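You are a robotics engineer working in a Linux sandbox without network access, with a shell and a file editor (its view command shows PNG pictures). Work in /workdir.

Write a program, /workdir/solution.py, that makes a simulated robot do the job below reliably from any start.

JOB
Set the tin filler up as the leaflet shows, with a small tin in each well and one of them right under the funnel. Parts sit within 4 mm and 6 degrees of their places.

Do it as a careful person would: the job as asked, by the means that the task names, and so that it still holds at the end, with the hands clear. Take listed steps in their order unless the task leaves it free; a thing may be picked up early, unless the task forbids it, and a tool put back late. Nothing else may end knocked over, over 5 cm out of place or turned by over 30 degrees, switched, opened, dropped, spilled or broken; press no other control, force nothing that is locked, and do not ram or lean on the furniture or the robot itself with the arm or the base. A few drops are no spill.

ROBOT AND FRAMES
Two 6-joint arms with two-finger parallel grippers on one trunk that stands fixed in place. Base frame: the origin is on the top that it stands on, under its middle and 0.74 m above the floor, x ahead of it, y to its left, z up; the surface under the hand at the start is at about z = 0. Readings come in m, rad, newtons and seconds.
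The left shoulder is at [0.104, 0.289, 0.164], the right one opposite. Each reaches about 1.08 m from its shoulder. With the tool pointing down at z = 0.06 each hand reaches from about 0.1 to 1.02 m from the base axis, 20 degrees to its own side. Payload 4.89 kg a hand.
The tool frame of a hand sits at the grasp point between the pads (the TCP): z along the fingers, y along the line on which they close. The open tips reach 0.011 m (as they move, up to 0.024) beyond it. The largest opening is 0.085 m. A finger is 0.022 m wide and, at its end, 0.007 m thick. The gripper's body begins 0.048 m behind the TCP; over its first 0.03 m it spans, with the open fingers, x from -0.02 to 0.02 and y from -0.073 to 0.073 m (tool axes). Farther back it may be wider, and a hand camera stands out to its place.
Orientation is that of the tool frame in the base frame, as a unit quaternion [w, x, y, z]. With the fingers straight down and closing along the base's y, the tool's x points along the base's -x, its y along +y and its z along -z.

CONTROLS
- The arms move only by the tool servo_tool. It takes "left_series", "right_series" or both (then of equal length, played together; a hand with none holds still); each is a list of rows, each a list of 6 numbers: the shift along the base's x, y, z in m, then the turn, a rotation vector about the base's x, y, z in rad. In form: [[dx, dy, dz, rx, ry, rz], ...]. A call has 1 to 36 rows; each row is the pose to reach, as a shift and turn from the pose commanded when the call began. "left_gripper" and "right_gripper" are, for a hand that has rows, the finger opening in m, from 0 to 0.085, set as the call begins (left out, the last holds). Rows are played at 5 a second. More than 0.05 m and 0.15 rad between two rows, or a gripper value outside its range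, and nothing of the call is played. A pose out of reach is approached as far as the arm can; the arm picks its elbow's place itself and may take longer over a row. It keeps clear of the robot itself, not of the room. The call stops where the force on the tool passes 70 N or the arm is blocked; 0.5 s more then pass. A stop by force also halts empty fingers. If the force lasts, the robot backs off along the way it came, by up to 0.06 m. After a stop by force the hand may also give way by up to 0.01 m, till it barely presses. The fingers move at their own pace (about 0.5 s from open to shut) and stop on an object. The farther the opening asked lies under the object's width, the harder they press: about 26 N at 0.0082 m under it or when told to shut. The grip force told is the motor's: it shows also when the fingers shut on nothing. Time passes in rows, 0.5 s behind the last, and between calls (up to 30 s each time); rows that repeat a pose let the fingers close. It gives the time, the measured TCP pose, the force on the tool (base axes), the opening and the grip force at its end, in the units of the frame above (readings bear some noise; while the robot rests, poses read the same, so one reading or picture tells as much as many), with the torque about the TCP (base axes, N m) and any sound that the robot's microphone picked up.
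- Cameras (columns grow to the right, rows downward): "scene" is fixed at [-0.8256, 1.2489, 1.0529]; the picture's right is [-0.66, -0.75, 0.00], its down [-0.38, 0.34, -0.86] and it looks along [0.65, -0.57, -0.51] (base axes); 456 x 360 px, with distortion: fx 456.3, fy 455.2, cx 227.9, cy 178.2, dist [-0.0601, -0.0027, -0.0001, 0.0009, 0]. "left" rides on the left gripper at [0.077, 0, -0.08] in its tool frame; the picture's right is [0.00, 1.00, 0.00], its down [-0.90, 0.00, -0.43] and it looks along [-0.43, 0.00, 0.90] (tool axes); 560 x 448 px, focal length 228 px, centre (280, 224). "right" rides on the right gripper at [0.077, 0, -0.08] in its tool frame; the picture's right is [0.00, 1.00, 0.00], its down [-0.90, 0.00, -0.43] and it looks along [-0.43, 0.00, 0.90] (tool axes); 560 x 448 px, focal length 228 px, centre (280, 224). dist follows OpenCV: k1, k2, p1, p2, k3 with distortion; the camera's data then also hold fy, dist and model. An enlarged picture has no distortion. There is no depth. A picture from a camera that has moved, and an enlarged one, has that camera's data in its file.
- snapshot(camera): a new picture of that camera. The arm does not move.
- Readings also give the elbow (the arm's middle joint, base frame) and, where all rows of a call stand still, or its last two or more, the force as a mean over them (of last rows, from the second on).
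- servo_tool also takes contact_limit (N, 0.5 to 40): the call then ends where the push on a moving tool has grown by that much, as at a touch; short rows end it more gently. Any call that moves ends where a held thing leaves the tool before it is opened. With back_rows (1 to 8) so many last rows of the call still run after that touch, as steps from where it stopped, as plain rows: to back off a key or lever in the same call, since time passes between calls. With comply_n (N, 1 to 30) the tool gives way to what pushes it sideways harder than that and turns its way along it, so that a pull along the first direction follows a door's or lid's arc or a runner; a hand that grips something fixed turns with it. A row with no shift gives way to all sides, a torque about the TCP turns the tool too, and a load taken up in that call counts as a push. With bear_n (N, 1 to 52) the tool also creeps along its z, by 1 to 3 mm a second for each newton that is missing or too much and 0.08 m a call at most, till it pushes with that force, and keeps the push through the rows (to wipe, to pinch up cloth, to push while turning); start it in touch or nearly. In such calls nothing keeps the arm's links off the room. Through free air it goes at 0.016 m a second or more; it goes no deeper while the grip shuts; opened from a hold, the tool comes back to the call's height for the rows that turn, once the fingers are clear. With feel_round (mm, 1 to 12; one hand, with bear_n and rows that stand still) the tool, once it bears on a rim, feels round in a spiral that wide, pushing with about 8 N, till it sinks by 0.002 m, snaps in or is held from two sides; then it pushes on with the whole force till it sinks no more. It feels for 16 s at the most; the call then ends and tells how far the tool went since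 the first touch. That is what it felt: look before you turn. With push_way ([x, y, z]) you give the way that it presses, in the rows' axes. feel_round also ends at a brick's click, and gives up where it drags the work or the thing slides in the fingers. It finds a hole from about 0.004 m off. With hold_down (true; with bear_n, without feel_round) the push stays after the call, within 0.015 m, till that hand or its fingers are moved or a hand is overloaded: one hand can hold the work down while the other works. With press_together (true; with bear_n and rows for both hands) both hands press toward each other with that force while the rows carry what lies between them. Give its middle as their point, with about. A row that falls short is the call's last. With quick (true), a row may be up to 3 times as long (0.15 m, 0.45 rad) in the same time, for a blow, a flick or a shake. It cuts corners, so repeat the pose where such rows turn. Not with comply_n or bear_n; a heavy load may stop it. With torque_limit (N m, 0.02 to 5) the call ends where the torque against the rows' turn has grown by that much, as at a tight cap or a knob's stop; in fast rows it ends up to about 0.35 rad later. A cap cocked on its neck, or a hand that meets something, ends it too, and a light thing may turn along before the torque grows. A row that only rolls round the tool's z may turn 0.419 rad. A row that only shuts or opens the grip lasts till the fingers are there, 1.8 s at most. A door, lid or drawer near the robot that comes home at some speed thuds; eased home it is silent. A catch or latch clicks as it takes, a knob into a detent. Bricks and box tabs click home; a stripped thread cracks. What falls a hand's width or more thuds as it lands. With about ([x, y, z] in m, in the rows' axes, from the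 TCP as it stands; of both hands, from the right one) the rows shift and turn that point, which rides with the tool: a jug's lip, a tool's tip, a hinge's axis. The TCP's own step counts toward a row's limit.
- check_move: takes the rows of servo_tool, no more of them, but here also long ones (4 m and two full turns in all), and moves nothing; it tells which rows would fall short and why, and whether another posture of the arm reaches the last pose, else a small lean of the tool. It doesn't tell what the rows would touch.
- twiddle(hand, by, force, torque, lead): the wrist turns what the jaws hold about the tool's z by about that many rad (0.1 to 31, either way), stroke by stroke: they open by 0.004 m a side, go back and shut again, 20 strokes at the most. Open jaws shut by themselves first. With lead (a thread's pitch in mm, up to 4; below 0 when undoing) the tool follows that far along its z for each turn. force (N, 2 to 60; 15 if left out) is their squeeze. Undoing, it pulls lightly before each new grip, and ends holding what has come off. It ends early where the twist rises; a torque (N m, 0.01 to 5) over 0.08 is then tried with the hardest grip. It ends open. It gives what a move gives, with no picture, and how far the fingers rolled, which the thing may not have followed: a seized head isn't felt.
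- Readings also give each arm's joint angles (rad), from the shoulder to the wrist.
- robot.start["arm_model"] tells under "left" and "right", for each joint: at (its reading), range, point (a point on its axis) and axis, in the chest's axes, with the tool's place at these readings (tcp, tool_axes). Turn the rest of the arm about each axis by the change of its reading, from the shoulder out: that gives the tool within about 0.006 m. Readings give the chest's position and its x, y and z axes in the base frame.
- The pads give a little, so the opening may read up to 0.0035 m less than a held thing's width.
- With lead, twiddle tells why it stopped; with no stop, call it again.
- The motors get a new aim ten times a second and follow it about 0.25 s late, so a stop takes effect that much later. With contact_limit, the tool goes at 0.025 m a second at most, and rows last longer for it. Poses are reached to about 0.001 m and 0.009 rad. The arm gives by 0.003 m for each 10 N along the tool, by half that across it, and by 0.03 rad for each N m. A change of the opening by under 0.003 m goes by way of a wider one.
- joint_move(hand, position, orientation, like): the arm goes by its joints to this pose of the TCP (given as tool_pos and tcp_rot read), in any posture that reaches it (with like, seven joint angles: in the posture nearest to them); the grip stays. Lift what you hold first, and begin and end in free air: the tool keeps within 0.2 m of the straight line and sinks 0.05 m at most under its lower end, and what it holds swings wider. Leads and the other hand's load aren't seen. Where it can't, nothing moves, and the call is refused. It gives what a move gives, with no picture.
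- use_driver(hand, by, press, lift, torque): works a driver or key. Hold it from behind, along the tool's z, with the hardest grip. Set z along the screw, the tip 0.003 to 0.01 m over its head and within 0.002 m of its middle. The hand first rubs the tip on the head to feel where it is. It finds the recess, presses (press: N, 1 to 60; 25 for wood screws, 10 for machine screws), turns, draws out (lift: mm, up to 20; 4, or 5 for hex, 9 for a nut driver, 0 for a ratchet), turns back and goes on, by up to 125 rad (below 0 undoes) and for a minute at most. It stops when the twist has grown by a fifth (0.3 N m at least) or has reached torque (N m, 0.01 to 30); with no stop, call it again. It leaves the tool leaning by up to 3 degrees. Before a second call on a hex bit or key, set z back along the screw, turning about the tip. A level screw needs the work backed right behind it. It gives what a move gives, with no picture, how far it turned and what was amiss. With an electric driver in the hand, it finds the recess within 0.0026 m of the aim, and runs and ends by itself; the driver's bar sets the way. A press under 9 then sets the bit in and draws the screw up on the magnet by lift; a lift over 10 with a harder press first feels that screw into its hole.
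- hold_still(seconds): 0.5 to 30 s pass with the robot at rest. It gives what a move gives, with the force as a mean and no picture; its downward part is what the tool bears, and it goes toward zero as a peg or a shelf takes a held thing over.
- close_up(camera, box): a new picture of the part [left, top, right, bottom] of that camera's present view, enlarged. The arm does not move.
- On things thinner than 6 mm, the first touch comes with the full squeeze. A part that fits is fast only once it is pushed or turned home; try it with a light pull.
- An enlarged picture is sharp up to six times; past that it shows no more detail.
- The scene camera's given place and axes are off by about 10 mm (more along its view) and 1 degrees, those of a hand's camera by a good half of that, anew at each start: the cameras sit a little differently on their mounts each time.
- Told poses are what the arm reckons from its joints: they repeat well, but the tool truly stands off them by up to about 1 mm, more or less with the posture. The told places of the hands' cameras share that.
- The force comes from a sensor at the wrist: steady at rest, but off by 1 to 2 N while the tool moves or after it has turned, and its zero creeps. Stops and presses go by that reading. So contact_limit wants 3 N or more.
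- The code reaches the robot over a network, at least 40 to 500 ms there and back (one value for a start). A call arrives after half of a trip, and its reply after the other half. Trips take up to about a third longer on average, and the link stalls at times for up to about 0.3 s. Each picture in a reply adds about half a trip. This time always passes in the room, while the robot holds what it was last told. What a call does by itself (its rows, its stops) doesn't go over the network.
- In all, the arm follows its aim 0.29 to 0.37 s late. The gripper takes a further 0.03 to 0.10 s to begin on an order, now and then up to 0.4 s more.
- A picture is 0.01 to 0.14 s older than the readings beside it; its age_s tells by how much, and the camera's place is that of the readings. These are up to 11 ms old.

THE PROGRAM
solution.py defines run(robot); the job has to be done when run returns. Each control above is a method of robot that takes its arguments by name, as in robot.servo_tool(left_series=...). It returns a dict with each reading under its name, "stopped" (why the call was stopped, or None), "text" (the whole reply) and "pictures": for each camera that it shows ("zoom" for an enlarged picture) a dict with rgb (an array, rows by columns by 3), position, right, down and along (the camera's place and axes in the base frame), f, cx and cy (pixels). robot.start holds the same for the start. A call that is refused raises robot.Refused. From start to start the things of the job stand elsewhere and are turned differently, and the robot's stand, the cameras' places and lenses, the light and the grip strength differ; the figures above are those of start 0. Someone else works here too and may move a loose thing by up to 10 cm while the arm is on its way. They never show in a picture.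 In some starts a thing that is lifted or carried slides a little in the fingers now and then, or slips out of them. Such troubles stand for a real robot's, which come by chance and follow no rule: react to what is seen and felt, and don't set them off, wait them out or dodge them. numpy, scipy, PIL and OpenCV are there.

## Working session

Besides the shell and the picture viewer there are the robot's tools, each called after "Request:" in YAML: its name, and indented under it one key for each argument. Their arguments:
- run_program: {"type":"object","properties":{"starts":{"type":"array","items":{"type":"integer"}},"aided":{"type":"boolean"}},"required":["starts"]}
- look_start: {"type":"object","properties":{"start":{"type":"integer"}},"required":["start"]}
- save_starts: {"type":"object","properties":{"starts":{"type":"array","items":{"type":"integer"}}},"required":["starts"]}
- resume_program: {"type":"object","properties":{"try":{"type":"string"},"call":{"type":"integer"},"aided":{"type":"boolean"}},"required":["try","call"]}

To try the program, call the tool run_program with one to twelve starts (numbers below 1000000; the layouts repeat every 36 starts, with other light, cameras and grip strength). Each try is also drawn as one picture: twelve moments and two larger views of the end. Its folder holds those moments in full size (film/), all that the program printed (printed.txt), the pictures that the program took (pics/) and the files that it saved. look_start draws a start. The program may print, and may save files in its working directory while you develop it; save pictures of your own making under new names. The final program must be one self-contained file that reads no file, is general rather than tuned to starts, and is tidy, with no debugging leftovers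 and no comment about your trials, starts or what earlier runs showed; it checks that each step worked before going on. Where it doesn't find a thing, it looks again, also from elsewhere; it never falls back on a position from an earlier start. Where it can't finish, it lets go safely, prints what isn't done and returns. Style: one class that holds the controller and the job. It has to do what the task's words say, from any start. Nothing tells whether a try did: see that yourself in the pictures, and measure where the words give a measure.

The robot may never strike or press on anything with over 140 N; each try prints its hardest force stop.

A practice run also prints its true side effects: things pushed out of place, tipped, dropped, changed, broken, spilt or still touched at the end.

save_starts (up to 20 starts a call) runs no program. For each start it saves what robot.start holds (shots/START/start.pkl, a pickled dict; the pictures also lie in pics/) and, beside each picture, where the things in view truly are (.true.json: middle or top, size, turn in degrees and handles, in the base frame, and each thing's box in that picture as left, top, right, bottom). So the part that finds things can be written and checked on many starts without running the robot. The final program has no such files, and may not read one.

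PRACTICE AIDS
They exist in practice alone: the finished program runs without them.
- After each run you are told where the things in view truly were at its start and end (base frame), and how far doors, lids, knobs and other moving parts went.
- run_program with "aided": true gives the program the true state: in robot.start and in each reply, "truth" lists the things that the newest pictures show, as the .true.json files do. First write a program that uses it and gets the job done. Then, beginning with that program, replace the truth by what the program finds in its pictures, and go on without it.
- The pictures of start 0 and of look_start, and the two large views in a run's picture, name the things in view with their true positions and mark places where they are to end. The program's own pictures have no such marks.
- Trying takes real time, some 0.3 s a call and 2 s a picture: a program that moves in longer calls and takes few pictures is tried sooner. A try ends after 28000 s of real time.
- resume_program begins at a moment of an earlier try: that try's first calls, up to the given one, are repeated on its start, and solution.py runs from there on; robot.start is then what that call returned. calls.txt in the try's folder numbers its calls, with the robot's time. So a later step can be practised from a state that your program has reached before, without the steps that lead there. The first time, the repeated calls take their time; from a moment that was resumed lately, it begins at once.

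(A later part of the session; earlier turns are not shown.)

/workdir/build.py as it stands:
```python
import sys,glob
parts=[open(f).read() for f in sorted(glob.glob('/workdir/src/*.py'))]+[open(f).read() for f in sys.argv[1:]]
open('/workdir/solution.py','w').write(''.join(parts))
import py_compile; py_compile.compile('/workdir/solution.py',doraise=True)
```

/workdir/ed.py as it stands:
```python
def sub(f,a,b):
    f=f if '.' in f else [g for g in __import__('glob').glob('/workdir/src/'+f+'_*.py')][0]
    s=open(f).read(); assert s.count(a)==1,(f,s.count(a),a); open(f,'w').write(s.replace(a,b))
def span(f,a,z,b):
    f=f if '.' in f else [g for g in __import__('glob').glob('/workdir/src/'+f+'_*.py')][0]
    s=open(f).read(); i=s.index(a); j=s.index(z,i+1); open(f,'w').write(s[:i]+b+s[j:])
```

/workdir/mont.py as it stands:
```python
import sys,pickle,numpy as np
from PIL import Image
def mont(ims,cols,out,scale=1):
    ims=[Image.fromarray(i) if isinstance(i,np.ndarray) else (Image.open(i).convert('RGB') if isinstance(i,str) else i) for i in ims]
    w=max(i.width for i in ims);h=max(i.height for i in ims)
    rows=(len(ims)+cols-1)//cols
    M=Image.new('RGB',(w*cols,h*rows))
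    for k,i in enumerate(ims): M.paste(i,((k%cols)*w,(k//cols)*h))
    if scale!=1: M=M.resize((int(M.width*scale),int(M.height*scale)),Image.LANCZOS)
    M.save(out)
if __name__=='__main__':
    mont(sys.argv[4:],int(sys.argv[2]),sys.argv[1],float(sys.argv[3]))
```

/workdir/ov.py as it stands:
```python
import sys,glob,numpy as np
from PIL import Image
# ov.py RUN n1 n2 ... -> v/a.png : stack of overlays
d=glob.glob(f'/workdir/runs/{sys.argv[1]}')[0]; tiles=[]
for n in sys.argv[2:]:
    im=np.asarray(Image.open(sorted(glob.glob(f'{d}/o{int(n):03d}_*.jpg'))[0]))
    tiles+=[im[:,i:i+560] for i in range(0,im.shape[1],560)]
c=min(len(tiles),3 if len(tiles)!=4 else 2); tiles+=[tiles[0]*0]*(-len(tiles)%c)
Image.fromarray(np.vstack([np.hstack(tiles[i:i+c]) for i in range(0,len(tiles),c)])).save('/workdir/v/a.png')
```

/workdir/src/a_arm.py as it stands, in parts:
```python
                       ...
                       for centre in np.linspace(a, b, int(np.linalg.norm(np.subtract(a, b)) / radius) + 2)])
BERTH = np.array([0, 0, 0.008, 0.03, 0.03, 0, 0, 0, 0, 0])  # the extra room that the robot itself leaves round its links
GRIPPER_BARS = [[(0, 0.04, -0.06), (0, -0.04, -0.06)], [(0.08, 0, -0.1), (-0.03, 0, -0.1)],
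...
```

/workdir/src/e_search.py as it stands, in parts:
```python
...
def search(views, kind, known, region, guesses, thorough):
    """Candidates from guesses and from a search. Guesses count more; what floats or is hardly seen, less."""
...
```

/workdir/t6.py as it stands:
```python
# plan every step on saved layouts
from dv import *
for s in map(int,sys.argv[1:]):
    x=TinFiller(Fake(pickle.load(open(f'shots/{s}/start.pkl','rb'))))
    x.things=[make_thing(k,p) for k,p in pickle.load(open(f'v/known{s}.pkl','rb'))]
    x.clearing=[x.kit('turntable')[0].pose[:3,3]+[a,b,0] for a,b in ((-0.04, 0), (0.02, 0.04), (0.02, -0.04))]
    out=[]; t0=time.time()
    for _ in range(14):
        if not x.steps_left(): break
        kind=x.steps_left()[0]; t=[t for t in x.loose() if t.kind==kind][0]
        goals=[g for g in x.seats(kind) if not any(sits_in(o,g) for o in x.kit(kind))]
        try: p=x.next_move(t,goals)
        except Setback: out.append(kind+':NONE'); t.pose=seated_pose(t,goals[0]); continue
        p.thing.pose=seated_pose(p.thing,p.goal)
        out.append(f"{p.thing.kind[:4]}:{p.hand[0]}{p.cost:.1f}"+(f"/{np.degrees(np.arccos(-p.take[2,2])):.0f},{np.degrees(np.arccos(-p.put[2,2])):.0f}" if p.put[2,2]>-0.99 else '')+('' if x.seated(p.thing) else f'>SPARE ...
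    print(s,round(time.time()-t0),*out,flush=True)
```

```bash
cd /workdir && python3 - <<'E'
from ed import *
sub('a','BERTH = np.array([0, 0, 0.008,','BERTH = np.array([0.018, 0.006, 0.008,')
E
python3 build.py dev_tail.py; (python3 t6.py 0 1 2 3 4 5 7 8 9 10 11 13 14 15 16 17 > v/p1.txt &  python3 t6.py 18 19 20 21 22 23 24 25 26 27 28 29 30 31 32 33 > v/p2.txt; wait); cat v/p1.txt v/p2.txt
```

```text
0 25 turn:r0.4 tin:l0.4 tin:l0.3 tin:l1.1 post:l0.9/44,45 post:l1.1/47,45 brid:l1.4 plun:l8.6/34,90>SPARE0 funn:r3.5/21,75 plun:l0.5/45,45
1 21 turn:r0.7 tin:l0.1 tin:l0.8 tin:l0.8 post:l1.3/45,45 post:l1.3/45,45 brid:l1.5 funn:l0.2 plun:l2.1/45,45
2 36 turn:r0.5 tin:l0.1 tin:l0.5 tin:r0.8/45,45>SPARE0 tin:r0.7 post:l1.3/44,45 post:r1.0 brid:r2.0 funn:l0.3 plun:l10.7/15,90!
3 30 turn:r0.5 tin:l0.5 tin:r0.6/45,45>SPARE0 tin:r0.2 tin:l1.1/45,45>SPARE0 tin:r0.9 post:r0.7/45,45 post:r1.2 brid:l1.3 funn:l0.3 plun:l2.2/46,45
4 23 turn:r0.6 tin:l0.1 tin:l0.6 tin:l1.2 post:l1.3/45,45 post:l1.2/44,45 brid:l1.4 funn:l0.2 plun:r2.5/30,60
5 26 turn:r0.7 tin:l0.4 tin:l0.8 tin:l1.0 post:l1.3/45,45 post:r1.2/45,45 brid:l1.1 funn:l0.2 plun:r3.4/16,75
7 38 turn:r1.1/30,30 tin:l0.6 tin:r0.8/46,45>SPARE0 tin:l1.5 tin:r1.2/48,45>SPARE0 tin:l1.5 post:r0.8 post:r0.9 brid:r1.5 funn:l0.4 plun:l0.5
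8 20 turn:r0.8 tin:l0.8 tin:l0.4 tin:l1.2 post:l1.3/43,45 post:r1.0 brid:l1.9 funn:l0.3 plun:l2.3/48,45
9 28 turn:r0.5 tin:l0.6 tin:l0.7 tin:l2.6 post:r0.7 post:r1.1 brid:l3.2 funn:l0.5 plun:r4.0/0,18>SPARE72 plun:r1.8/12,60
10 30 turn:r0.7 tin:l0.4 tin:l0.4 tin:l0.7/45,45>SPARE0 tin:r0.7 funn:l2.3/34,45>SPARE0 post:l1.4/45,45 post:r1.0 brid:l0.4 funn:l0.2 plun:r2.1/31,60
11 24 turn:r0.6 tin:l0.3 tin:l0.7 tin:l1.2 funn:l1.3/27,45>SPARE0 post:l0.9/45,45 post:l1.4/47,45 brid:l3.4/26,30 funn:l0.2 plun:l12.1/0,90!
13 23 turn:r0.7 tin:l0.1 tin:l0.7 tin:l0.7 post:l1.5/46,45 post:r1.3/45,45 brid:l1.4 funn:l0.2 plun:l3.9/53,45
14 30 turn:r0.5 tin:l0.7 tin:l1.1 tin:r0.6/45,45>SPARE0 tin:r0.2 post:r0.8 post:r1.2 brid:l1.6 funn:r1.2/28,45 plun:l0.7/47,45
15 22 turn:r0.5 tin:l0.2 tin:l0.3 tin:l0.8 post:l1.3/45,45 post:l1.2/45,45 brid:l1.4 funn:l1.9/23,45 plun:l0.5
16 27 turn:r0.4 tin:l0.2 tin:l0.7 tin:l1.0 funn:l1.0/32,45>SPARE0 post:r0.7/45,45 post:r1.1 brid:l1.5 funn:l0.4 plun:r8.7/15,90
17 25 turn:r0.7 tin:l0.1 tin:l0.8 tin:l0.4/45,45>SPARE0 tin:r0.7 post:l1.3/47,45 post:r1.2/45,45 brid:l4.6/21,15 funn:l0.2 plun:l1.8/31,60
18 16 turn:r0.4 tin:l0.3 tin:l1.3 tin:r0.6 post:l1.4/46,45 post:r1.2 brid:l1.6 funn:l0.3 plun:l1.2/46,45
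19 23 turn:r0.6 tin:l0.2 tin:l0.6 tin:l1.6 post:l1.0/45,45 post:l1.3/44,45 brid:l2.4 funn:l0.2 plun:r2.5/31,60
20 22 turn:r0.5 tin:l0.2 tin:l0.3 tin:l1.4 post:l1.3/44,45 post:l0.9/44,45 brid:l1.4 funn:l0.3 plun:l1.1/27,45
21 36 turn:r0.6 tin:l0.1 tin:l1.3 tin:l1.1 post:l1.2/45,45 post:r1.2/45,45 brid:l1.2 funn:l0.2 plun:r7.1/33,18>SPARE72 plun:r1.7/27,45
22 38 turn:r0.5 tin:l0.5 tin:r1.1/45,45>SPARE0 tin:r0.8 tin:r0.5/45,45>SPARE0 tin:r1.0 post:r0.8 post:r1.2 brid:l1.5 funn:l0.5 plun:l0.7
23 27 turn:r0.5 tin:l0.4 tin:l1.1 tin:l1.1/45,45>SPARE0 tin:r0.9 post:r0.7/45,45 post:r1.1 brid:l1.6 funn:l0.4 plun:l3.5/53,45
24 40 turn:r0.6 tin:l0.6 tin:r0.7/45,45>SPARE0 tin:r0.9 tin:r0.5/45,45>SPARE0 tin:r1.0 post:r0.8 post:r1.1 brid:l2.1 funn:l0.8/28,45 plun:r7.6/45,63>SPARE72 plun:r1.2/28,45
25 19 turn:r0.5 tin:r1.2 tin:l1.2 tin:l1.1 post:l1.1/48,45 post:l1.1/45,45 brid:l1.2 funn:l0.3 plun:r4.8/33,75
26 28 turn:r0.5 tin:l0.4 tin:l1.3 tin:r1.4/45,45>SPARE0 tin:r0.7 post:r1.0 post:r0.8 brid:l4.3/18,15 funn:l0.5 plun:l1.7/31,45
27 23 turn:r0.7 tin:l0.4 tin:l0.9 tin:l0.8 post:l1.4/47,45 post:r1.3/45,45 brid:l1.3 funn:l0.2 plun:l2.7/33,60
28 36 turn:r0.9/30,30 tin:l0.4 tin:l1.1/45,45>SPARE0 tin:r0.6 tin:r1.0/45,45>SPARE0 tin:r1.4 post:r0.5 post:r0.8 brid:r1.4 funn:l0.4 plun:l2.2/31,60
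29 22 turn:r0.6 tin:l0.1 tin:l0.3 tin:l1.2 post:l1.3/45,45 post:r1.2/45,45 brid:l2.4 funn:l1.3/30,45 plun:l0.6
30 28 turn:r0.5 tin:l0.6 tin:r0.5/45,45>SPARE0 tin:r0.9 tin:l0.8 post:r0.8 post:r1.1 brid:l1.1 funn:l0.3 plun:l0.8/46,45
31 25 turn:r0.6 tin:l0.6 tin:l0.8 tin:l1.4 post:r1.0/45,45 post:r0.9 brid:l1.4 funn:l0.2 plun:r2.2/30,60
32 37 turn:r0.5 tin:l0.4 tin:r0.8/45,45>SPARE0 tin:r0.8 tin:l1.0/45,45>SPARE0 tin:r0.3 post:r0.8/44,45 post:r1.2 brid:l1.3 funn:l0.4 plun:l0.6
33 23 turn:r0.6 tin:l0.1 tin:l0.8 tin:l1.2 post:l1.3/47,45 post:r1.3/45,45 brid:r6.6/44,45 funn:l0.2 plun:l1.9/30,60
```

Request:
run_program:
  starts: [69,70,71,39,42,43]
  aided: true

```text
start 69: the program ran to its end; ended at 859 s after 331 calls; force stops 0; side effects: none; picture: runs/019_start69/film.png
truly, at the start (base frame, m): filler base middle [0.357, 0.081, 0.018], turned -87.0 degrees; turntable middle [0.399, -0.215, 0.028], turned -60.0 degrees; small tin middle [0.185, -0.038, 0.01], turned -172.0 degrees; small tin middle [0.258, -0.227, 0.015], turned -85.0 degrees; small tin middle [0.264, -0.299, 0.015], turned -85.0 degrees; filler post middle [0.263, 0.374, 0.056], turned -93.0 degrees; filler post middle [0.259, 0.314, 0.056], turned -93.0 degrees; funnel bridge middle [0.187, 0.405, 0.012], turned -86.0 degrees; dropping funnel middle [0.46, 0.328, 0.06], turned -93.0 degrees; plunger middle [0.334, 0.481, 0.034], turned 44.0 degrees; filler leaflet middle [0.631, -0.137, 0.133], turned -91.0 degrees; pink sock middle [0.615, 0.308, 0.016], its own corners (two of the hem, then the upper outer ends) [[0.684, 0.298, 0.01], [0.577, 0.288, 0.049], [0.658, 0.307, 0.002], [0.659, 0.252, 0.009]], the middle of its top edge [0.611, 0.352, 0.001], 40%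 lying open; black parts tray middle [0.349, -0.219, 0.006], turned -85.0 degrees; grey parts tray middle [0.373, 0.383, 0.045], turned -93.0 degrees; pink sock middle [0.547, 0.601, 0.011], its own corners (two of the hem, then the upper outer ends) [[0.469, 0.563, 0.003], [0.573, 0.598, 0.019], [0.566, 0.584, 0.002], [0.55, 0.603, 0.001]], the middle of its top edge [0.549, 0.682, 0.005], 45% lying open; cream muslin middle [0.33, 0.604, 0.017], its own corners [[0.439, 0.57, 0.001], [0.339, 0.588, 0.001], [0.252, 0.687, 0.002], [0.359, 0.556, 0.051]], 24% lying open
truly, at the end (base frame, m): filler base middle [0.357, 0.081, 0.018], turned -87.0 degrees; turntable middle [0.338, 0.08, 0.037], turned 32.0 degrees; small tin middle [0.315, 0.036, 0.028], turned -155.0 degrees; small tin middle [0.388, 0.082, 0.028], turned -52.0 degrees; small tin middle [0.312, 0.122, 0.028], turned -53.0 degrees; filler post middle [0.394, -0.023, 0.065], turned 175.0 degrees; filler post middle [0.384, 0.187, 0.065], turned -122.0 degrees; funnel bridge middle [0.389, 0.082, 0.104], turned -87.0 degrees; dropping funnel middle [0.389, 0.082, 0.105], turned -132.0 degrees; plunger middle [0.388, 0.082, 0.132], turned 66.0 degrees
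The tin filler is set up.
calls 331 pics 141 t 859 cpu 291

start 70: the program ran to its end; ended at 673 s after 312 calls; force stops 0; side effects: none; picture: runs/019_start70/film.png
truly, at the start (base frame, m): filler base middle [0.355, 0.095, 0.018], turned -90.0 degrees; turntable middle [0.415, -0.195, 0.028], turned -65.0 degrees; small tin middle [0.168, -0.138, 0.01], turned -156.0 degrees; small tin middle [0.273, -0.195, 0.015], turned -90.0 degrees; small tin middle [0.152, -0.221, 0.01], turned -2.0 degrees; filler post middle [0.273, 0.391, 0.056], turned -96.0 degrees; filler post middle [0.267, 0.331, 0.056], turned -96.0 degrees; funnel bridge middle [0.392, 0.464, 0.023], turned -6.0 degrees; dropping funnel middle [0.468, 0.335, 0.06], turned -96.0 degrees; filler leaflet middle [0.64, -0.105, 0.133], turned -90.0 degrees; grey parts tray middle [0.384, 0.394, 0.045], turned -96.0 degrees; pink sock middle [0.615, 0.308, 0.016], its own corners (two of the hem, then the upper outer ends) [[0.684, 0.298, 0.01], [0.577, 0.288, 0.049], [0.658, 0.307, 0.002], [0.659, 0.252, 0.009]], the middle of its top edge [0.611, 0.352, 0.001], 40% lying open; pink sock middle [0.547, 0.601, 0.011], its own corners (two of the hem, then the upper outer ends) [[0.469, 0.563, 0.003], [0.573, 0.598, 0.019], [0.566, 0.584, 0.002], [0.55, 0.603, 0.001]], the middle of its top edge [0.549, 0.682, 0.005], 45% lying open; cream muslin middle [0.33, 0.604, 0.017], its own corners [[0.439, 0.57, 0.001], [0.339, 0.588, 0.001], [0.252, 0.687, 0.002], [0.359, 0.556, 0.051]], 24% lying open; black parts tray middle [0.365, -0.195, 0.006], turned -90.0 degrees
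truly, at the end (base frame, m): filler base middle [0.355, 0.095, 0.018], turned -90.0 degrees; turntable middle [0.337, 0.095, 0.037], turned -90.0 degrees; small tin middle [0.313, 0.052, 0.028], turned -126.0 degrees; small tin middle [0.387, 0.095, 0.028], turned -60.0 degrees; small tin middle [0.313, 0.138, 0.028], turned 43.0 degrees; filler post middle [0.387, -0.01, 0.065], turned 178.0 degrees; filler post middle [0.387, 0.2, 0.065], turned -105.0 degrees; funnel bridge middle [0.387, 0.095, 0.104], turned -90.0 degrees; dropping funnel middle [0.387, 0.095, 0.105], turned -138.0 degrees; plunger middle [0.387, 0.095, 0.132], turned 150.0 degrees
The tin filler is set up.
calls 312 pics 136 t 673 cpu 152

start 71: the program ran to its end; ended at 779 s after 339 calls; force stops 0; side effects: none; picture: runs/019_start71/film.png
truly, at the start (base frame, m): filler base middle [0.298, -0.005, 0.018], turned -10.0 degrees; turntable middle [0.415, -0.295, 0.028], turned -65.0 degrees; small tin middle [0.141, -0.216, 0.01], turned 13.0 degrees; small tin middle [0.172, -0.314, 0.01], turned 88.0 degrees; filler post middle [0.28, 0.297, 0.056], turned -90.0 degrees; filler post middle [0.28, 0.237, 0.056], turned -90.0 degrees; funnel bridge middle [0.36, 0.39, 0.023], turned 175.0 degrees; dropping funnel middle [0.48, 0.261, 0.06], turned -90.0 degrees; plunger middle [0.054, 0.153, 0.029], turned -147.0 degrees; pink sock middle [0.615, 0.208, 0.016], its own corners (two of the hem, then the upper outer ends) [[0.684, 0.198, 0.01], [0.577, 0.188, 0.049], [0.658, 0.207, 0.002], [0.659, 0.152, 0.009]], the middle of its top edge [0.611, 0.252, 0.001], 40% lying open; filler leaflet middle [0.64, -0.205, 0.133], turned -90.0 degrees; grey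 parts tray middle [0.39, 0.311, 0.045], turned -90.0 degrees; black parts tray middle [0.365, -0.295, 0.006], turned -90.0 degrees; pink sock middle [0.547, 0.501, 0.011], its own corners (two of the hem, then the upper outer ends) [[0.469, 0.463, 0.003], [0.573, 0.498, 0.019], [0.566, 0.484, 0.002], [0.55, 0.503, 0.001]], the middle of its top edge [0.549, 0.582, 0.005], 45% lying open; green face cloth middle [0.329, -0.525, 0.031], its own corners [[0.356, -0.48, 0.003], [0.256, -0.492, 0.003], [0.268, -0.575, 0.003], [0.434, -0.518, 0.005]], 18% lying open; cream muslin middle [0.33, 0.504, 0.017], its own corners [[0.439, 0.47, 0.001], [0.339, 0.488, 0.001], [0.252, 0.587, 0.002], [0.359, 0.456, 0.051]], 24% lying open
truly, at the end (base frame, m): filler base middle [0.298, -0.005, 0.018], turned -10.0 degrees; turntable middle [0.295, -0.023, 0.037], turned -11.0 degrees; small tin middle [0.333, -0.055, 0.028], turned -70.0 degrees; small tin middle [0.248, -0.04, 0.028], turned 33.0 degrees; small tin middle [0.304, 0.026, 0.028], turned 138.0 degrees; filler post middle [0.408, 0.008, 0.065], turned -130.0 degrees; filler post middle [0.201, 0.046, 0.065], turned -100.0 degrees; funnel bridge middle [0.304, 0.026, 0.104], turned 170.0 degrees; dropping funnel middle [0.304, 0.026, 0.105], turned -128.0 degrees; plunger middle [0.304, 0.026, 0.132], turned 110.0 degrees
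The tin filler is set up.
calls 339 pics 147 t 779 cpu 179

start 39: the program ran to its end; ended at 755 s after 370 calls; force stops 0; side effects: none; picture: runs/019_start39/film.png
truly, at the start (base frame, m): filler base middle [0.319, -0.013, 0.018], turned -94.0 degrees; turntable middle [0.415, -0.295, 0.028], turned -65.0 degrees; small tin middle [0.128, -0.21, 0.01], turned 46.0 degrees; small tin middle [0.273, -0.367, 0.015], turned -90.0 degrees; filler post middle [0.279, 0.219, 0.056], turned -88.0 degrees; funnel bridge middle [0.383, 0.368, 0.023], turned 2.0 degrees; dropping funnel middle [0.427, 0.198, 0.058], turned -107.0 degrees; plunger middle [0.145, 0.291, 0.029], turned -56.0 degrees; pink sock middle [0.615, 0.209, 0.016], its own corners (two of the hem, then the upper outer ends) [[0.684, 0.198, 0.01], [0.577, 0.189, 0.049], [0.658, 0.207, 0.002], [0.659, 0.152, 0.009]], the middle of its top edge [0.611, 0.253, 0.001], 40% lying open; filler leaflet middle [0.645, -0.229, 0.133], turned -90.0 degrees; grey parts tray middle [0.386, 0.298, 0.045], turned -88.0 degrees; black parts tray middle [0.365, -0.295, 0.006], turned -90.0 degrees; pink sock middle [0.547, 0.502, 0.011], its own corners (two of the hem, then the upper outer ends) [[0.469, 0.464, 0.003], [0.572, 0.498, 0.019], [0.566, 0.484, 0.002], [0.55, 0.504, 0.001]], the middle of its top edge [0.549, 0.582, 0.005], 45% lying open; green face cloth middle [0.33, -0.525, 0.031], its own corners [[0.356, -0.48, 0.003], [0.256, -0.492, 0.003], [0.268, -0.575, 0.003], [0.434, -0.518, 0.005]], 18% lying open
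truly, at the end (base frame, m): filler base middle [0.319, -0.013, 0.018], turned -94.0 degrees; turntable middle [0.301, -0.012, 0.037], turned 26.0 degrees; small tin middle [0.273, -0.053, 0.028], turned 71.0 degrees; small tin middle [0.279, 0.033, 0.028], turned 180.0 degrees; small tin middle [0.351, -0.015, 0.028], turned -50.0 degrees; filler post middle [0.344, -0.12, 0.065], turned -120.0 degrees; filler post middle [0.357, 0.09, 0.065], turned -100.0 degrees; funnel bridge middle [0.351, -0.015, 0.104], turned -94.0 degrees; dropping funnel middle [0.351, -0.015, 0.105], turned -129.0 degrees; plunger middle [0.351, -0.014, 0.132], turned 12.0 degrees
The tin filler is set up.
calls 370 pics 160 t 755 cpu 168

start 42: the program ran to its end; ended at 668 s after 337 calls; force stops 0; side effects: none; picture: runs/019_start42/film.png
truly, at the start (base frame, m): filler base middle [0.324, 0.066, 0.018], turned 175.0 degrees; turntable middle [0.365, -0.245, 0.028], turned -65.0 degrees; small tin middle [0.116, -0.067, 0.01], turned -51.0 degrees; small tin middle [0.223, -0.317, 0.015], turned -90.0 degrees; filler post middle [0.207, 0.335, 0.056], turned -92.0 degrees; funnel bridge middle [0.319, 0.417, 0.023], turned -2.0 degrees; dropping funnel middle [0.406, 0.295, 0.06], turned -92.0 degrees; plunger middle [0.301, 0.298, 0.065], turned -92.0 degrees; filler leaflet middle [0.59, -0.155, 0.133], turned -90.0 degrees; pink sock middle [0.497, 0.551, 0.011], its own corners (two of the hem, then the upper outer ends) [[0.419, 0.513, 0.003], [0.523, 0.548, 0.019], [0.516, 0.534, 0.002], [0.5, 0.553, 0.001]], the middle of its top edge [0.499, 0.632, 0.005], 45% lying open; pink sock middle [0.565, 0.258, 0.016], its own corners (two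 of the hem, then the upper outer ends) [[0.634, 0.248, 0.01], [0.527, 0.238, 0.049], [0.608, 0.257, 0.002], [0.609, 0.202, 0.009]], the middle of its top edge [0.561, 0.302, 0.001], 40% lying open; grey parts tray middle [0.317, 0.347, 0.045], turned -92.0 degrees; cream muslin middle [0.28, 0.554, 0.017], its own corners [[0.389, 0.52, 0.001], [0.289, 0.538, 0.001], [0.202, 0.637, 0.002], [0.309, 0.506, 0.051]], 24% lying open; black parts tray middle [0.315, -0.245, 0.006], turned -90.0 degrees; door lever middle [0.722, 0.761, 0.281], turned to -0.0 degrees (shut 0.0, open 40.0)
truly, at the end (base frame, m): filler base middle [0.324, 0.066, 0.018], turned 175.0 degrees; turntable middle [0.325, 0.083, 0.037], turned -65.0 degrees; small tin middle [0.322, 0.034, 0.028], turned -26.0 degrees; small tin middle [0.285, 0.111, 0.028], turned 161.0 degrees; small tin middle [0.37, 0.104, 0.028], turned -50.0 degrees; filler post middle [0.217, 0.042, 0.065], turned -137.0 degrees; filler post middle [0.426, 0.025, 0.065], turned -127.0 degrees; funnel bridge middle [0.321, 0.033, 0.104], turned -5.0 degrees; dropping funnel middle [0.321, 0.034, 0.105], turned -127.0 degrees; plunger middle [0.321, 0.034, 0.132], turned -130.0 degrees
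truly, parts that move: door lever turns from 0 (shut) to 40 (open) degrees: -0 at the start, -0 to -0 on the way, -0 at the end
The tin filler is set up.
calls 337 pics 147 t 668 cpu 162

start 43: the program ran to its end; ended at 1113 s after 479 calls; force stops 0; side effects: none; picture: runs/019_start43/film.png
truly, at the start (base frame, m): filler base middle [0.265, -0.049, 0.018], turned -166.0 degrees; turntable middle [0.365, -0.345, 0.028], turned -65.0 degrees; small tin middle [0.104, -0.247, 0.01], turned 2.0 degrees; small tin middle [0.223, -0.417, 0.015], turned -90.0 degrees; filler post middle [0.228, 0.235, 0.056], turned -94.0 degrees; filler post middle [0.224, 0.175, 0.056], turned -94.0 degrees; funnel bridge middle [0.343, 0.313, 0.023], turned -4.0 degrees; dropping funnel middle [0.425, 0.188, 0.06], turned -94.0 degrees; plunger middle [0.32, 0.194, 0.065], turned -94.0 degrees; filler leaflet middle [0.59, -0.255, 0.133], turned -90.0 degrees; black parts tray middle [0.315, -0.345, 0.006], turned -90.0 degrees; pink sock middle [0.565, 0.159, 0.016], its own corners (two of the hem, then the upper outer ends) [[0.634, 0.148, 0.01], [0.527, 0.139, 0.049], [0.608, 0.157, 0.002], [0.609, 0.102, 0.009]], the middle of its top edge [0.561, 0.202, 0.001], 40% lying open; green face cloth middle [0.28, -0.575, 0.031], its own corners [[0.306, -0.53, 0.003], [0.206, -0.542, 0.003], [0.218, -0.625, 0.003], [0.384, -0.568, 0.005]], 18% lying open; grey parts tray middle [0.338, 0.243, 0.045], turned -94.0 degrees
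truly, at the end (base frame, m): filler base middle [0.265, -0.049, 0.018], turned -166.0 degrees; turntable middle [0.261, -0.031, 0.037], turned -46.0 degrees; small tin middle [0.273, -0.08, 0.028], turned 39.0 degrees; small tin middle [0.214, -0.017, 0.028], turned -84.0 degrees; small tin middle [0.297, 0.003, 0.028], turned 44.0 degrees; filler post middle [0.171, -0.105, 0.065], turned -117.0 degrees; filler post middle [0.375, -0.055, 0.065], turned -129.0 degrees; funnel bridge middle [0.272, -0.081, 0.104], turned 14.0 degrees; dropping funnel middle [0.273, -0.08, 0.105], turned -137.0 degrees; plunger middle [0.273, -0.08, 0.132], turned -132.0 degrees
truly, parts that move: door lever turns from 0 (shut) to 40 (open) degrees: -0 at the start, -0 to -0 on the way, -0 at the end
Setback: a tin has been moved
Setback: a tin slipped out of the fingers
The tin filler is set up.
calls 479 pics 202 t 1113 cpu 276
```

```bash
cd /workdir && grep -E 'post' runs/017_start69/trace.txt | awk -F'[][ ]' '$2>=290' | cut -c1-190 | head -60
```

```text
[294 685s c233] refit post [293, 294] sup 0.40 share 1.59 moved [ 0.1  0.2 -1.3] err[-0.1  2.3 -1.7] T0.5/0
[300 699s c238] refit post [296, 298, 300] sup 0.42 share 2.44 moved [-0.4 -0.2 -0.9] err[-0.7  2.1 -0.9] T0.6/0
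[300 699s c239] refit post [296, 298, 300] sup 0.31 share 2.47 moved [-0.1 -0.7  0.1] err[-0.9  1.7  0.1] T0.3/0
[311 732s c247] refit post [306, 309, 311] sup 0.25 share 2.42 moved [-0.7 -1.2 -2.9] err[-1.1  0.9 -2.9] T0.2/0
[311 732s c247] refit post [306, 309, 311] sup 0.24 share 2.46 moved [ 0.7  0.8 -0.3] err[ 1.3  2.4 -0.3] T0.6/0
[319 755s c254] refit post [315, 317, 319] sup 0.23 share 2.46 moved [ 0.5  1.  -0.1] err[-0.8  2.4 -0.1] T0.3/0
[319 755s c255] refit post [315, 317, 319] sup 0.38 share 2.31 moved [ 0.1 -1.3 -1.6] err[ 0.2  1.4 -1.6] T0.6/0
[330 787s c263] refit post [325, 327, 330] sup 0.24 share 2.47 moved [ 0.   0.3 -0. ] err[-0.8  2.4 -0. ] T0.4/0
[330 787s c263] refit post [325, 327, 330] sup 0.37 share 2.31 moved [-0.1  0.2 -1.6] err[ 0.2  1.3 -1.6] T0.6/0
[341 818s c270] refit post [336, 338, 341] sup 0.22 share 2.44 moved [-0.2  0.2 -1.9] err[-1.3  2.2 -1.9] T0.6/0
[341 818s c270] confirm post
[346 834s c272] refit post [343, 346] sup 0.41 share 1.64 moved [-1.3  1.5 -0.8] err[-2.4  3.5 -0.8] T0.3/0
[346 834s c272] refit post [336, 338, 341] sup 0.20 share 2.34 moved [-0.7  0.5 -0.5] err[ 1.1  1.6 -0.5] T0.7/0
[346 834s c273] confirm post
[351 849s c274] refit post [348, 351] sup 0.41 share 1.62 moved [-3.1  3.4 -3.4] err[-1.2  4.4 -3.4] T0.2/0
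[351 849s c274] do_step post
[351 849s c274] confirm post
[355 855s c276] refit post [353, 355] sup 0.43 share 1.62 moved [-0.8 -1.6 -0. ] err[-2.   2.9 -3.4] T0.1/0
[355 855s c277] plan post 1 0.0 [] left 0.02 0.016 take [381.9 189.9  85. ] [  0.  -0. -10.] put [385.  188.7  88.5] [  0.   0. -10.]
[358 864s c277] fit post [358] sup 0.41 share 0.82 moved [ 2.7 -2.2  0. ] err[ 0.7  0.7 -3.4] T0.1/0
[360 867s c277] fit post [360] sup 0.44 share 0.84 moved [ 0.8 -0.5  0. ] err[ 0.9  0.5 -3.4] T0.1/0
[362 870s c277] fit post [362] sup 0.40 share 0.84 moved [ 1.1 -0.8  0. ] err[ 1.8 -0.2 -3.4] T0.1/0
[369 883s c279] fit post [368, 369] sup 0.43 share 1.10 moved [-0.6  1.2  2.9] err[1.  0.9 0.5] T0.4/1
[372 887s c279] fit post [371, 372] sup 0.42 share 1.12 moved [-0.4  0.2  0.3] err[ 0.8  1.6 -0.3] T0.4/1
[379 898s c280] refit post [378, 379] sup 0.41 share 1.54 moved [-0.1  0.5 -0.1] err[ 1.1  1.6 -0.4] T0.2/0
[390 927s c287] refit post [381, 383, 385] sup 0.20 share 2.25 moved [-2.9 -4.3 -2.3] err[-2.4  1.1 -2.3] T0.3/0
[390 927s c287] confirm post
[394 936s c288] refit post [392, 394] sup 0.26 share 1.79 moved [-4.5 -3.  -0.6] err[-4.1  2.4 -0.6] T0.3/0
[394 936s c289] refit post [381, 383, 385] sup 0.26 share 2.32 moved [0.2 0.  2.4] err[1.5 3.3 2.4] T0.9/0
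[398 945s c291] do_step post
[398 945s c291] confirm post
[402 955s c293] refit post [400, 402] sup 0.21 share 1.87 moved [-0.6 -3.8  1.9] err[-4.7 -1.4  1.2] T1.6/0
[404 960s c294] refit post [400, 402, 404] sup 0.21 share 2.74 moved [ 1.1 -3.7  3.6] err[-2.9 -1.4  3. ] T1.2/0
[404 960s c294] lose raised Setback('a post is not where it was')
[404 960s c294] do_step raised Setback('a post is not where it was')
[404 960s c294] find post
[412 973s c305] search post ['0.37@[393.  -20.7  64.6]T0', '0.37@[393.  -20.7  64.5]T0', '0.16@[ 499.3 -198.    11.9]T89', '0.14@[582.7 156.6  12.7]T90', '0.13@[571.6 147.7  25.1]T87']
[412 973s c305] confirm post
[415 986s c306] refit post [413, 415] sup 0.35 share 1.68 moved [2.5 3.8 3.2] err[1.4 6.1 2.8] T0.8/0
[421 1000s c312] refit post [417, 419, 421] sup 0.35 share 2.49 moved [ 1.2 -0.1  1.6] err[0.5 1.6 1.6] T0.9/0
[421 1000s c312] do_step post
[421 1000s c312] confirm post
[425 1010s c313] refit post [423, 425] sup 0.38 share 1.70 moved [-0.3 -0.3 -0.3] err[1.2 5.8 2.5] T0.6/0
[425 1010s c316] plan post 1 0.0 [] right 0.02 0.016 take [395.3 -17.   90.9] [ -0.   -0.1 -10. ] put [393.2 -20.9  88.5] [  0.   0. -10.]
[428 1020s c316] fit post [428] sup 0.07 share 0.90 moved [4.9 4.6 0. ] err[ 6.1 10.4  2.5] T0.6/0
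[428 1020s c316] lose raised Setback('a post has been moved')
[428 1020s c316] grasp raised Setback('a post has been moved')
[428 1020s c316] do_step raised Setback('a post has been moved')
[428 1020s c316] find post
[437 1046s c326] search post ['0.29@[391.5 -22.5  62.5]T2', '0.24@[391.4 -22.5  62.5]T2', '0.23@[394.2 -19.3  64.7]T2', '0.18@[473.6 108.8   9. ]T86', '0.16@[283.4 181.9  34.5]T72']
[437 1046s c326] confirm post
[440 1058s c327] refit post [438, 440] sup 0.40 share 1.62 moved [ 6.4  1.7 -0. ] err[ 3.9  2.3 -2.6] T1.1/0
[446 1070s c333] refit post [442, 444, 446] sup 0.36 share 2.50 moved [-0.1 -0.   1.6] err[0.8 1.5 1.6] T0.8/0
[446 1070s c334] do_step post
[446 1070s c334] confirm post
[450 1082s c336] refit post [448, 450] sup 0.41 share 1.62 moved [-5.6  1.3 -0.7] err[-1.7  3.6 -3.3] T0.1/0
[456 1093s c341] refit post [452, 454, 456] sup 0.30 share 2.43 moved [-0.4  0.1 -1.8] err[ 1.1  1.5 -1.8] T0.6/0
[456 1093s c341] refit post [452, 454, 456] sup 0.23 share 2.42 moved [ 1.6 -1.7 -2.4] err[-0.3  1.8 -2.4] T0.1/0
[467 1124s c348] refit post [462, 464, 467] sup 0.21 share 2.36 moved [-0.3  1.4 -0.4] err[ 1.1  2.7 -0.4] T0.9/0
[467 1124s c348] confirm post
```

```bash
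cd /workdir && cat > t22.py <<'E'
import re,glob,numpy as np
np.set_printoptions(precision=1,suppress=True,linewidth=200)
for d in sorted(glob.glob('runs/01[5-9]_start*')+glob.glob('runs/0[2-9]*_start*')):
    try: L=open(d+'/trace.txt').read().split('\n')
    except: continue
    reg=[];er=[];b=None
    for l in L:
        if '] register [' in l: reg+=[np.linalg.norm(np.array(m.split(),float)) for m in re.findall(r'\[([-\d. ]+)\]',l.split('register')[1])]
        m=re.search(r'refit (\w+) .*sup ([\d.]+).*err\[([-\d. ]+)\]',l)
        if m and float(m[2])>0.22 and m[1]!='base': er.append(np.linalg.norm(np.array(m[3].split(),float)))
        m=re.search(r'~ base .*err\[([-\d. ]+)\]',l)
        if m and b is None: b=m[1]
    mo=[l for l in L if 'mounts' in l]
    if er: print(d[5:],'reg',np.percentile(reg,[50,90,100]),'err',np.percentile(er,[50,90,100]),'base',b)
E
python3 t22.py; grep mounts runs/017_start69/trace.txt; python3 ov.py 017_start69 351 415 394
```

```text
015_start11 reg [0.7 1.  1.5] err [0.6 1.1 1.2] base  0.9 -0.1  1.1
015_start16 reg [0.7 1.3 2. ] err [0.8 1.1 1.5] base 0.7 0.1 1.1
015_start17 reg [0.8 1.5 1.7] err [0.6 1.  1.5] base -0.4 -0.4  1.1
015_start18 reg [0.5 1.  2.1] err [0.9 1.2 1.4] base -0.1 -1.   1.1
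015_start19 reg [0.6 1.1 2.1] err [0.9 1.3 1.6] base  0.5 -1.   1.2
015_start21 reg [0.5 1.2 1.7] err [0.7 1.1 1.3] base -0.   0.6  1.2
016_start20 reg [0.8 1.4 2. ] err [0.6 1.1 1.8] base 0.1 0.3 1.1
016_start22 reg [0.7 1.1 1.7] err [0.7 1.1 2.1] base -0.2  0.5  1.1
016_start23 reg [0.6 1.2 1.9] err [0.9 1.1 1.5] base 0.6 0.4 1.1
016_start24 reg [0.6 1.1 1.5] err [0.8 1.3 1.8] base -0.4 -0.4  1.2
016_start25 reg [0.6 1.2 1.9] err [0.5 0.9 1.4] base 0.1 0.3 1.2
016_start27 reg [0.9 1.4 1.7] err [0.9 1.2 1.4] base -0.9 -0.   1.1
017_start64 reg [0.5 0.9 1.9] err [0.6 1.  1.7] base -0.  -0.6  1.1
017_start65 reg [0.7 1.1 1.7] err [0.7 1.  1.4] base  0.7 -0.5  1.1
017_start66 reg [0.6 1.  1.2] err [0.6 1.2 1.3] base -0.2 -0.   1.1
017_start67 reg [0.8 1.3 1.8] err [0.8 1.1 1.4] base -1.   0.9  1.1
017_start68 reg [0.7 1.  1.8] err [0.8 1.1 1.5] base -0.4  0.   1.1
017_start69 reg [1.2 2.8 4.3] err [2.3 4.5 7.3] base -0.6  1.9  1.1
019_start39 reg [0.5 1.  1.5] err [0.6 1.  1.2] base 0.1 0.1 1.1
019_start42 reg [0.7 1.2 1.6] err [0.9 1.3 1.7] base -0.6 -1.1  1.1
019_start43 reg [0.6 1.2 2.1] err [0.9 1.3 1.6] base -0.1 -1.1  1.1
019_start69 reg [1.2 3.2 4.6] err [2.3 3.3 5.6] base -0.7  2.   1.1
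019_start70 reg [0.8 1.4 1.8] err [0.9 1.4 1.6] base  0.4 -0.6  1.2
019_start71 reg [0.6 1.2 1.9] err [0.7 1.1 1.3] base  0.7 -0.2  1.1
[44 57s c5] mounts [ 0.2  2.  -4.3 12.1 -2.8  0.5 -1.7  1.1  0. ] [-10.   -7.3   4.8 -27.4   5.3  -2.4   1.7  -1.   -0.3]
[44 57s c13] mounts [ 0.9  2.8 -4.3 14.  -4.4 -0.2 -1.7  1.1  0. ] [-10.9  -0.2   4.4 -11.6   7.7  -1.6   1.7  -1.   -0.3]
```

View /workdir/v/a.png

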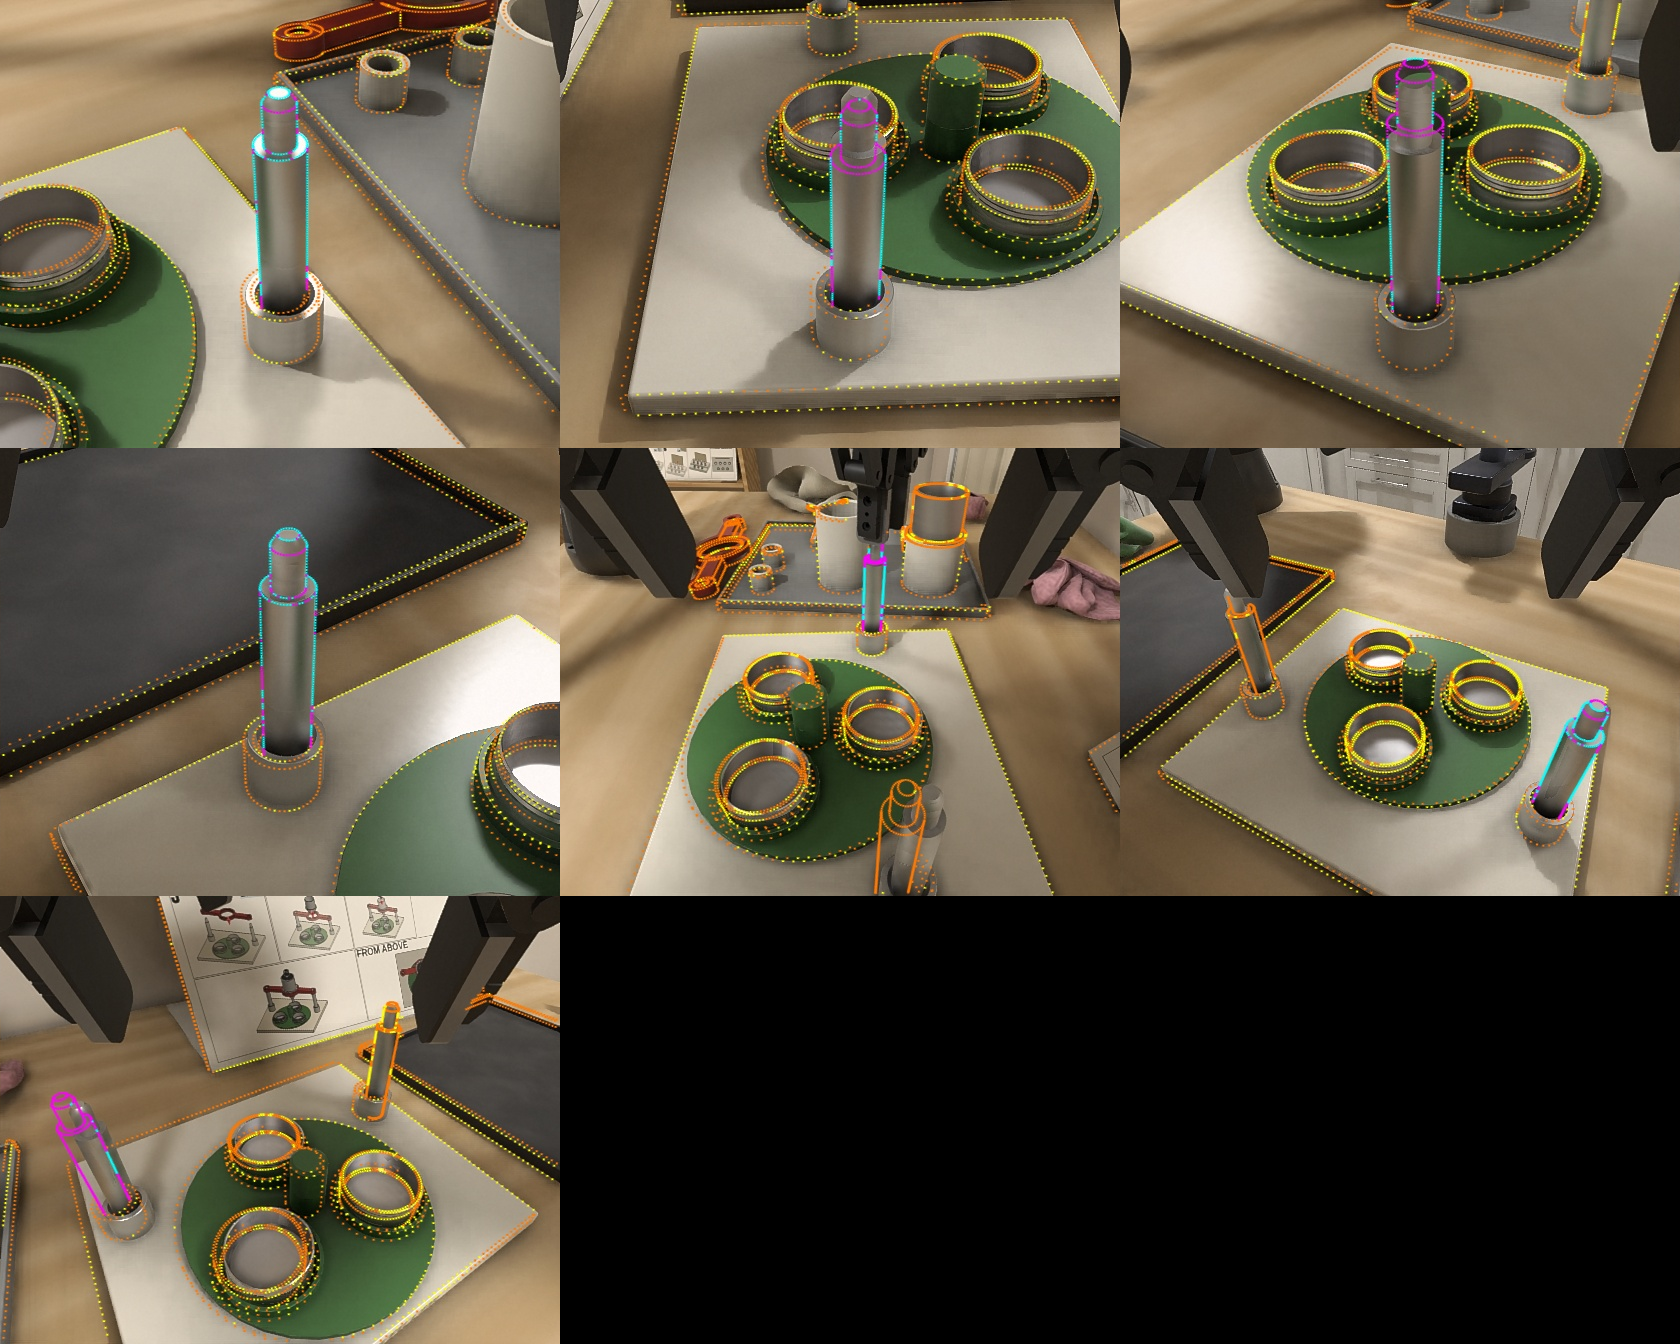

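```bash
cd /workdir && cat dv.py; grep -h mounts runs/01[5-9]*/trace.txt | awk 'NR%2==0' | cut -d' ' -f4- | tr -s ' '
```

```text
import pickle,time,glob,os,sys
from PIL import Image
for f in sorted(glob.glob('/workdir/src/*.py')): exec(compile(open(f).read(),f,'exec')) if os.path.basename(f)<'f' else None
exec(compile(''.join(open(f).read() for f in sorted(glob.glob('/workdir/src/[f-z]*.py'))),'ctl','exec'))
from mont import mont
np.set_printoptions(precision=4,suppress=True,linewidth=170)
KN={'filler base':'base','turntable':'turntable','small tin':'tin','filler post':'post','funnel bridge':'bridge','dropping funnel':'funnel','plunger':'plunger','grey parts tray':'grey tray','black parts tray':'black tray','filler leaflet':'leaflet'}
def draw(view,things,scale=1):
    im=cv2.resize(view.rgb,None,fx=scale,fy=scale,interpolation=cv2.INTER_CUBIC)
    for t in things:
        m=edge_matches(view,t.form,t.pose,0.001,without(things,t),2000)
        if m is None: continue
        for p,a in zip(m.pixels,agreement(m)):
            cv2.circle(im,tuple((((p+.5)*scale-.5)*16).round().astype(int)),10,(0,255,255) if a>0.4 else (255,0,255),-1,cv2.LINE_AA,4)
    return im[::-1,::-1].copy()
def load(s,run='006'):
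    D=pickle.load(open(glob.glob(f'runs/{run}_start{s}/log.pkl')[0],'rb')); V=[]
    for l in D['log']:
        V.append(make_view(l['hand'],l['pic'],np.zeros(9),np.r_[l['balls'],MAST_BALLS])); V[-1].rgb=l['pic']['rgb']
    return V,D['truth']
def evec(t,truth):
    c=middle_of(t); cs=[x for x in truth if KN.get(x['name'])==t.kind]
    if not cs: return None
    x=min(cs,key=lambda x:np.linalg.norm(c-x['centre'])); return ((c-x['centre'])*1000).round(1)
class Run:
    """views and state of a harness run: Run('007_start0').view(n), .state(n)"""
    def __init__(s,name): s.dir='/workdir/runs/'+name; s.D=pickle.load(open(s.dir+'/log.pkl','rb')); s.V=s.D['views']
    def view(s,n,fix=None):
        l=s.V[n]; files=[f for f in sorted(glob.glob(s.dir+'/pics/*.png')) if not os.path.basename(f).startswith('000')]
        rgb=np.asarray(Image.open(files[sorted(s.V).index(n)]).convert('RGB'))
        v=make_view(l['hand'],{**l['pic'],'rgb':rgb},l['fix'] if fix is None else fix,l['balls']); v.rgb=rgb; v.n=n; return v
    def things(s,n): return [make_thing(k,p) for k,p in s.V[n]['things']]
    def state(s,n):
        l=s.V[n]; x=TinFiller(Fake(l['now'])); x.things=s.things(n); x.fixes=l['fixes']
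        for h,o in l['held'].items():
            if o: x.held[h]=Record(thing=min(x.kit(o[0]),key=lambda t:np.linalg.norm(t.pose-x.tool(h)@o[1])),grip=o[1],width=o[2])
        return x
class Fake:
    class Refused(Exception): pass
    def __init__(s,start): s.start=start; s.now=dict(start); s.t=0; s.calls=0; s.minw={h:0 for h in HANDS}
    def servo_tool(s,**kw):
        h='left' if 'left_series' in kw else 'right'; rows=np.array(kw[h+'_series']); assert len(rows)<=36
        d=np.diff(np.r_[np.zeros((1,6)),rows],axis=0); assert np.linalg.norm(d[:,:3],axis=1).max()<0.05 and np.linalg.norm(d[:,3:],axis=1).max()<0.15
        T=pose(s.now[h+'_tool_pos'],Rotation.from_quat(np.roll(s.now[h+'_tcp_rot'],-1)).as_matrix()); T=stepped(T,rows[-1])
        s.now=dict(s.now); s.now[h+'_tool_pos']=T[:3,3]; s.now[h+'_tcp_rot']=np.roll(Rotation.from_matrix(T[:3,:3]).as_quat(),1); s.t+=len(rows)/5+0.5; s.calls+=1
        s.now[h+'_joint angles']=np.insert(arm_joints(h,T)[0],2,0); s.now['stopped']=None
        if h+'_gripper' in kw: s.now[h+'_width']=max(kw[h+'_gripper'],s.minw[h])
        return s.now
mounts [ 4.4 0.7 -4.8 -10.6 7.7 2.9 -0.4 0.6 0. ] [ 2.1 -9.8 -6.9 -15.6 7.6 8.1 0.4 -0.6 0. ]
mounts [ 0.8 3.3 5.8 -0. -5.5 9.2 -0.2 0.3 -0.4] [-0. -0.4 -4.3 -1.5 4.2 -0.9 0.3 -0.4 -0.3]
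mounts [ 7.1 0.9 -8. -3.6 5.1 2.7 0.8 -0.3 -0.2] [ 0.8 3.9 -2.9 -7.2 0.1 -8.8 -0.8 0.2 -0. ]
mounts [ 1.5 -3.1 -23.1 -4.6 1.4 2.1 0.5 -0.1 0.2] [ 3.3 3.5 0. -10.1 6.2 -1.2 -0.5 0. 0. ]
mounts [-1.6 -2.6 -6.4 -1.1 5.6 6.9 -0.3 0.7 0.2] [ 2.6 3.2 -8.2 -3. -3.9 -6. 0.3 -0.8 0.1]
mounts [ 4.9 6.1 -2.2 8. -7.3 2.7 0.4 0.4 -0.3] [-1.3 -0.5 6. 5.6 8.5 13.7 -0.4 -0.4 -0.1]
mounts [ 5.7 -2.4 -9.7 -7.8 -13.9 -6. -0.2 -0.5 0. ] [ 2.2 8.1 0.3 0.1 -12.5 -12. 0.1 0.5 0.2]
mounts [ 5.5 5.3 17.5 5.9 -4.8 0.2 -0.4 -0.4 -0. ] [-3.5 8.5 13.7 -8.9 9.1 -3.5 0.5 0.4 0.1]
mounts [-2.9 -0.7 10.7 6.5 0.8 4.7 -0.6 0.2 0.1] [-0.9 0.6 -5.4 -5.3 2. -6.8 0.6 -0.2 0.1]
mounts [-3.6 2.4 -2.8 4.2 5.4 -1.3 -0. -0.4 -0.2] [-3.9 3. -0.3 -6. -3.7 6.7 0. 0.5 0.2]
mounts [ 3.6 0.2 2.9 -5.9 -0.5 0.8 -0.6 -0. -0.1] [ -3.3 1.3 12.4 6.4 2.4 -13.7 0.6 0. -0. ]
mounts [ 0.4 3.4 8.1 -1.5 4.2 0.3 0. -0.1 -0. ] [-1.8 3.5 15.8 -6.7 -0.8 -3.9 -0. 0.1 -0. ]
mounts [ 1.9 -2.2 -3.2 -0.2 -3.5 -3.7 -0.2 0.1 -0.2] [-6.5 -0.2 3.8 7.7 3.1 2.1 0.3 -0.1 -0.1]
mounts [ 0.9 3.1 0.4 -2.1 -5.3 -17.6 -0.1 0.4 0.4] [-0.4 -2.6 -0.1 -2.5 -3.5 2.5 0.1 -0.4 0. ]
mounts [-1.3 -0.3 -4.3 -1.3 -2.8 7.9 0.2 0.5 0. ] [-4.4 0.7 -1.6 -1.2 0.4 7. -0.2 -0.5 -0. ]
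mounts [ -4.3 0.8 2. 6.5 -12.6 0.7 -0.3 -0.1 -0.2] [ 3.6 -6.6 -1.3 -1.1 -3.3 9.3 0.3 0.1 -0.2]
mounts [-2. 3.6 -7.3 3.2 0.2 -3.5 0.4 0. 1. ] [-5.6 -2.1 -4.6 -1. -5.1 0.4 -0.4 -0.1 0.2]
mounts [ 0.9 2.8 -4.3 14. -4.4 -0.2 -1.7 1.1 0. ] [-10.9 -0.2 4.4 -11.6 7.7 -1.6 1.7 -1. -0.3]
mounts [-2.2 0.7 7.2 -2.3 -0.2 0.7 -0.5 -0. -0.2] [-1.6 -1.3 -2.7 -9.2 6.1 -0.8 0.4 0.1 -0. ]
mounts [ -1.8 0.3 -3.8 9.8 3.2 -11.2 0.5 -0.3 -0.2] [-5.9 -1.7 10.9 0.5 0.1 8.9 -0.5 0.3 0.1]
mounts [ -4.2 -2.2 9.8 2.7 -14.9 -5.3 0.5 -0.3 -0.3] [-0.4 -5.1 3.6 7.3 -8.9 -1.4 -0.5 0.3 -0.6]
mounts [ 0.9 2.8 -4.4 13.9 -4.4 -0.2 -1.8 1.1 -0.1] [-10.7 -0.2 4.4 -11.8 7.5 -1.9 1.8 -1.1 -0.3]
mounts [-1.7 -2.6 -3.2 -7.2 5.8 9.9 0.5 0.2 -0.1] [-4.6 -3. 3.7 -4.9 -3.5 -5.5 -0.5 -0.3 -0.1]
mounts [ 2.8 -2.4 -5.9 0.1 3.7 -2.3 0.4 -0.1 -0.1] [ 0.4 -2.3 2.7 2.6 5.9 -2. -0.3 0. -0.6]
```

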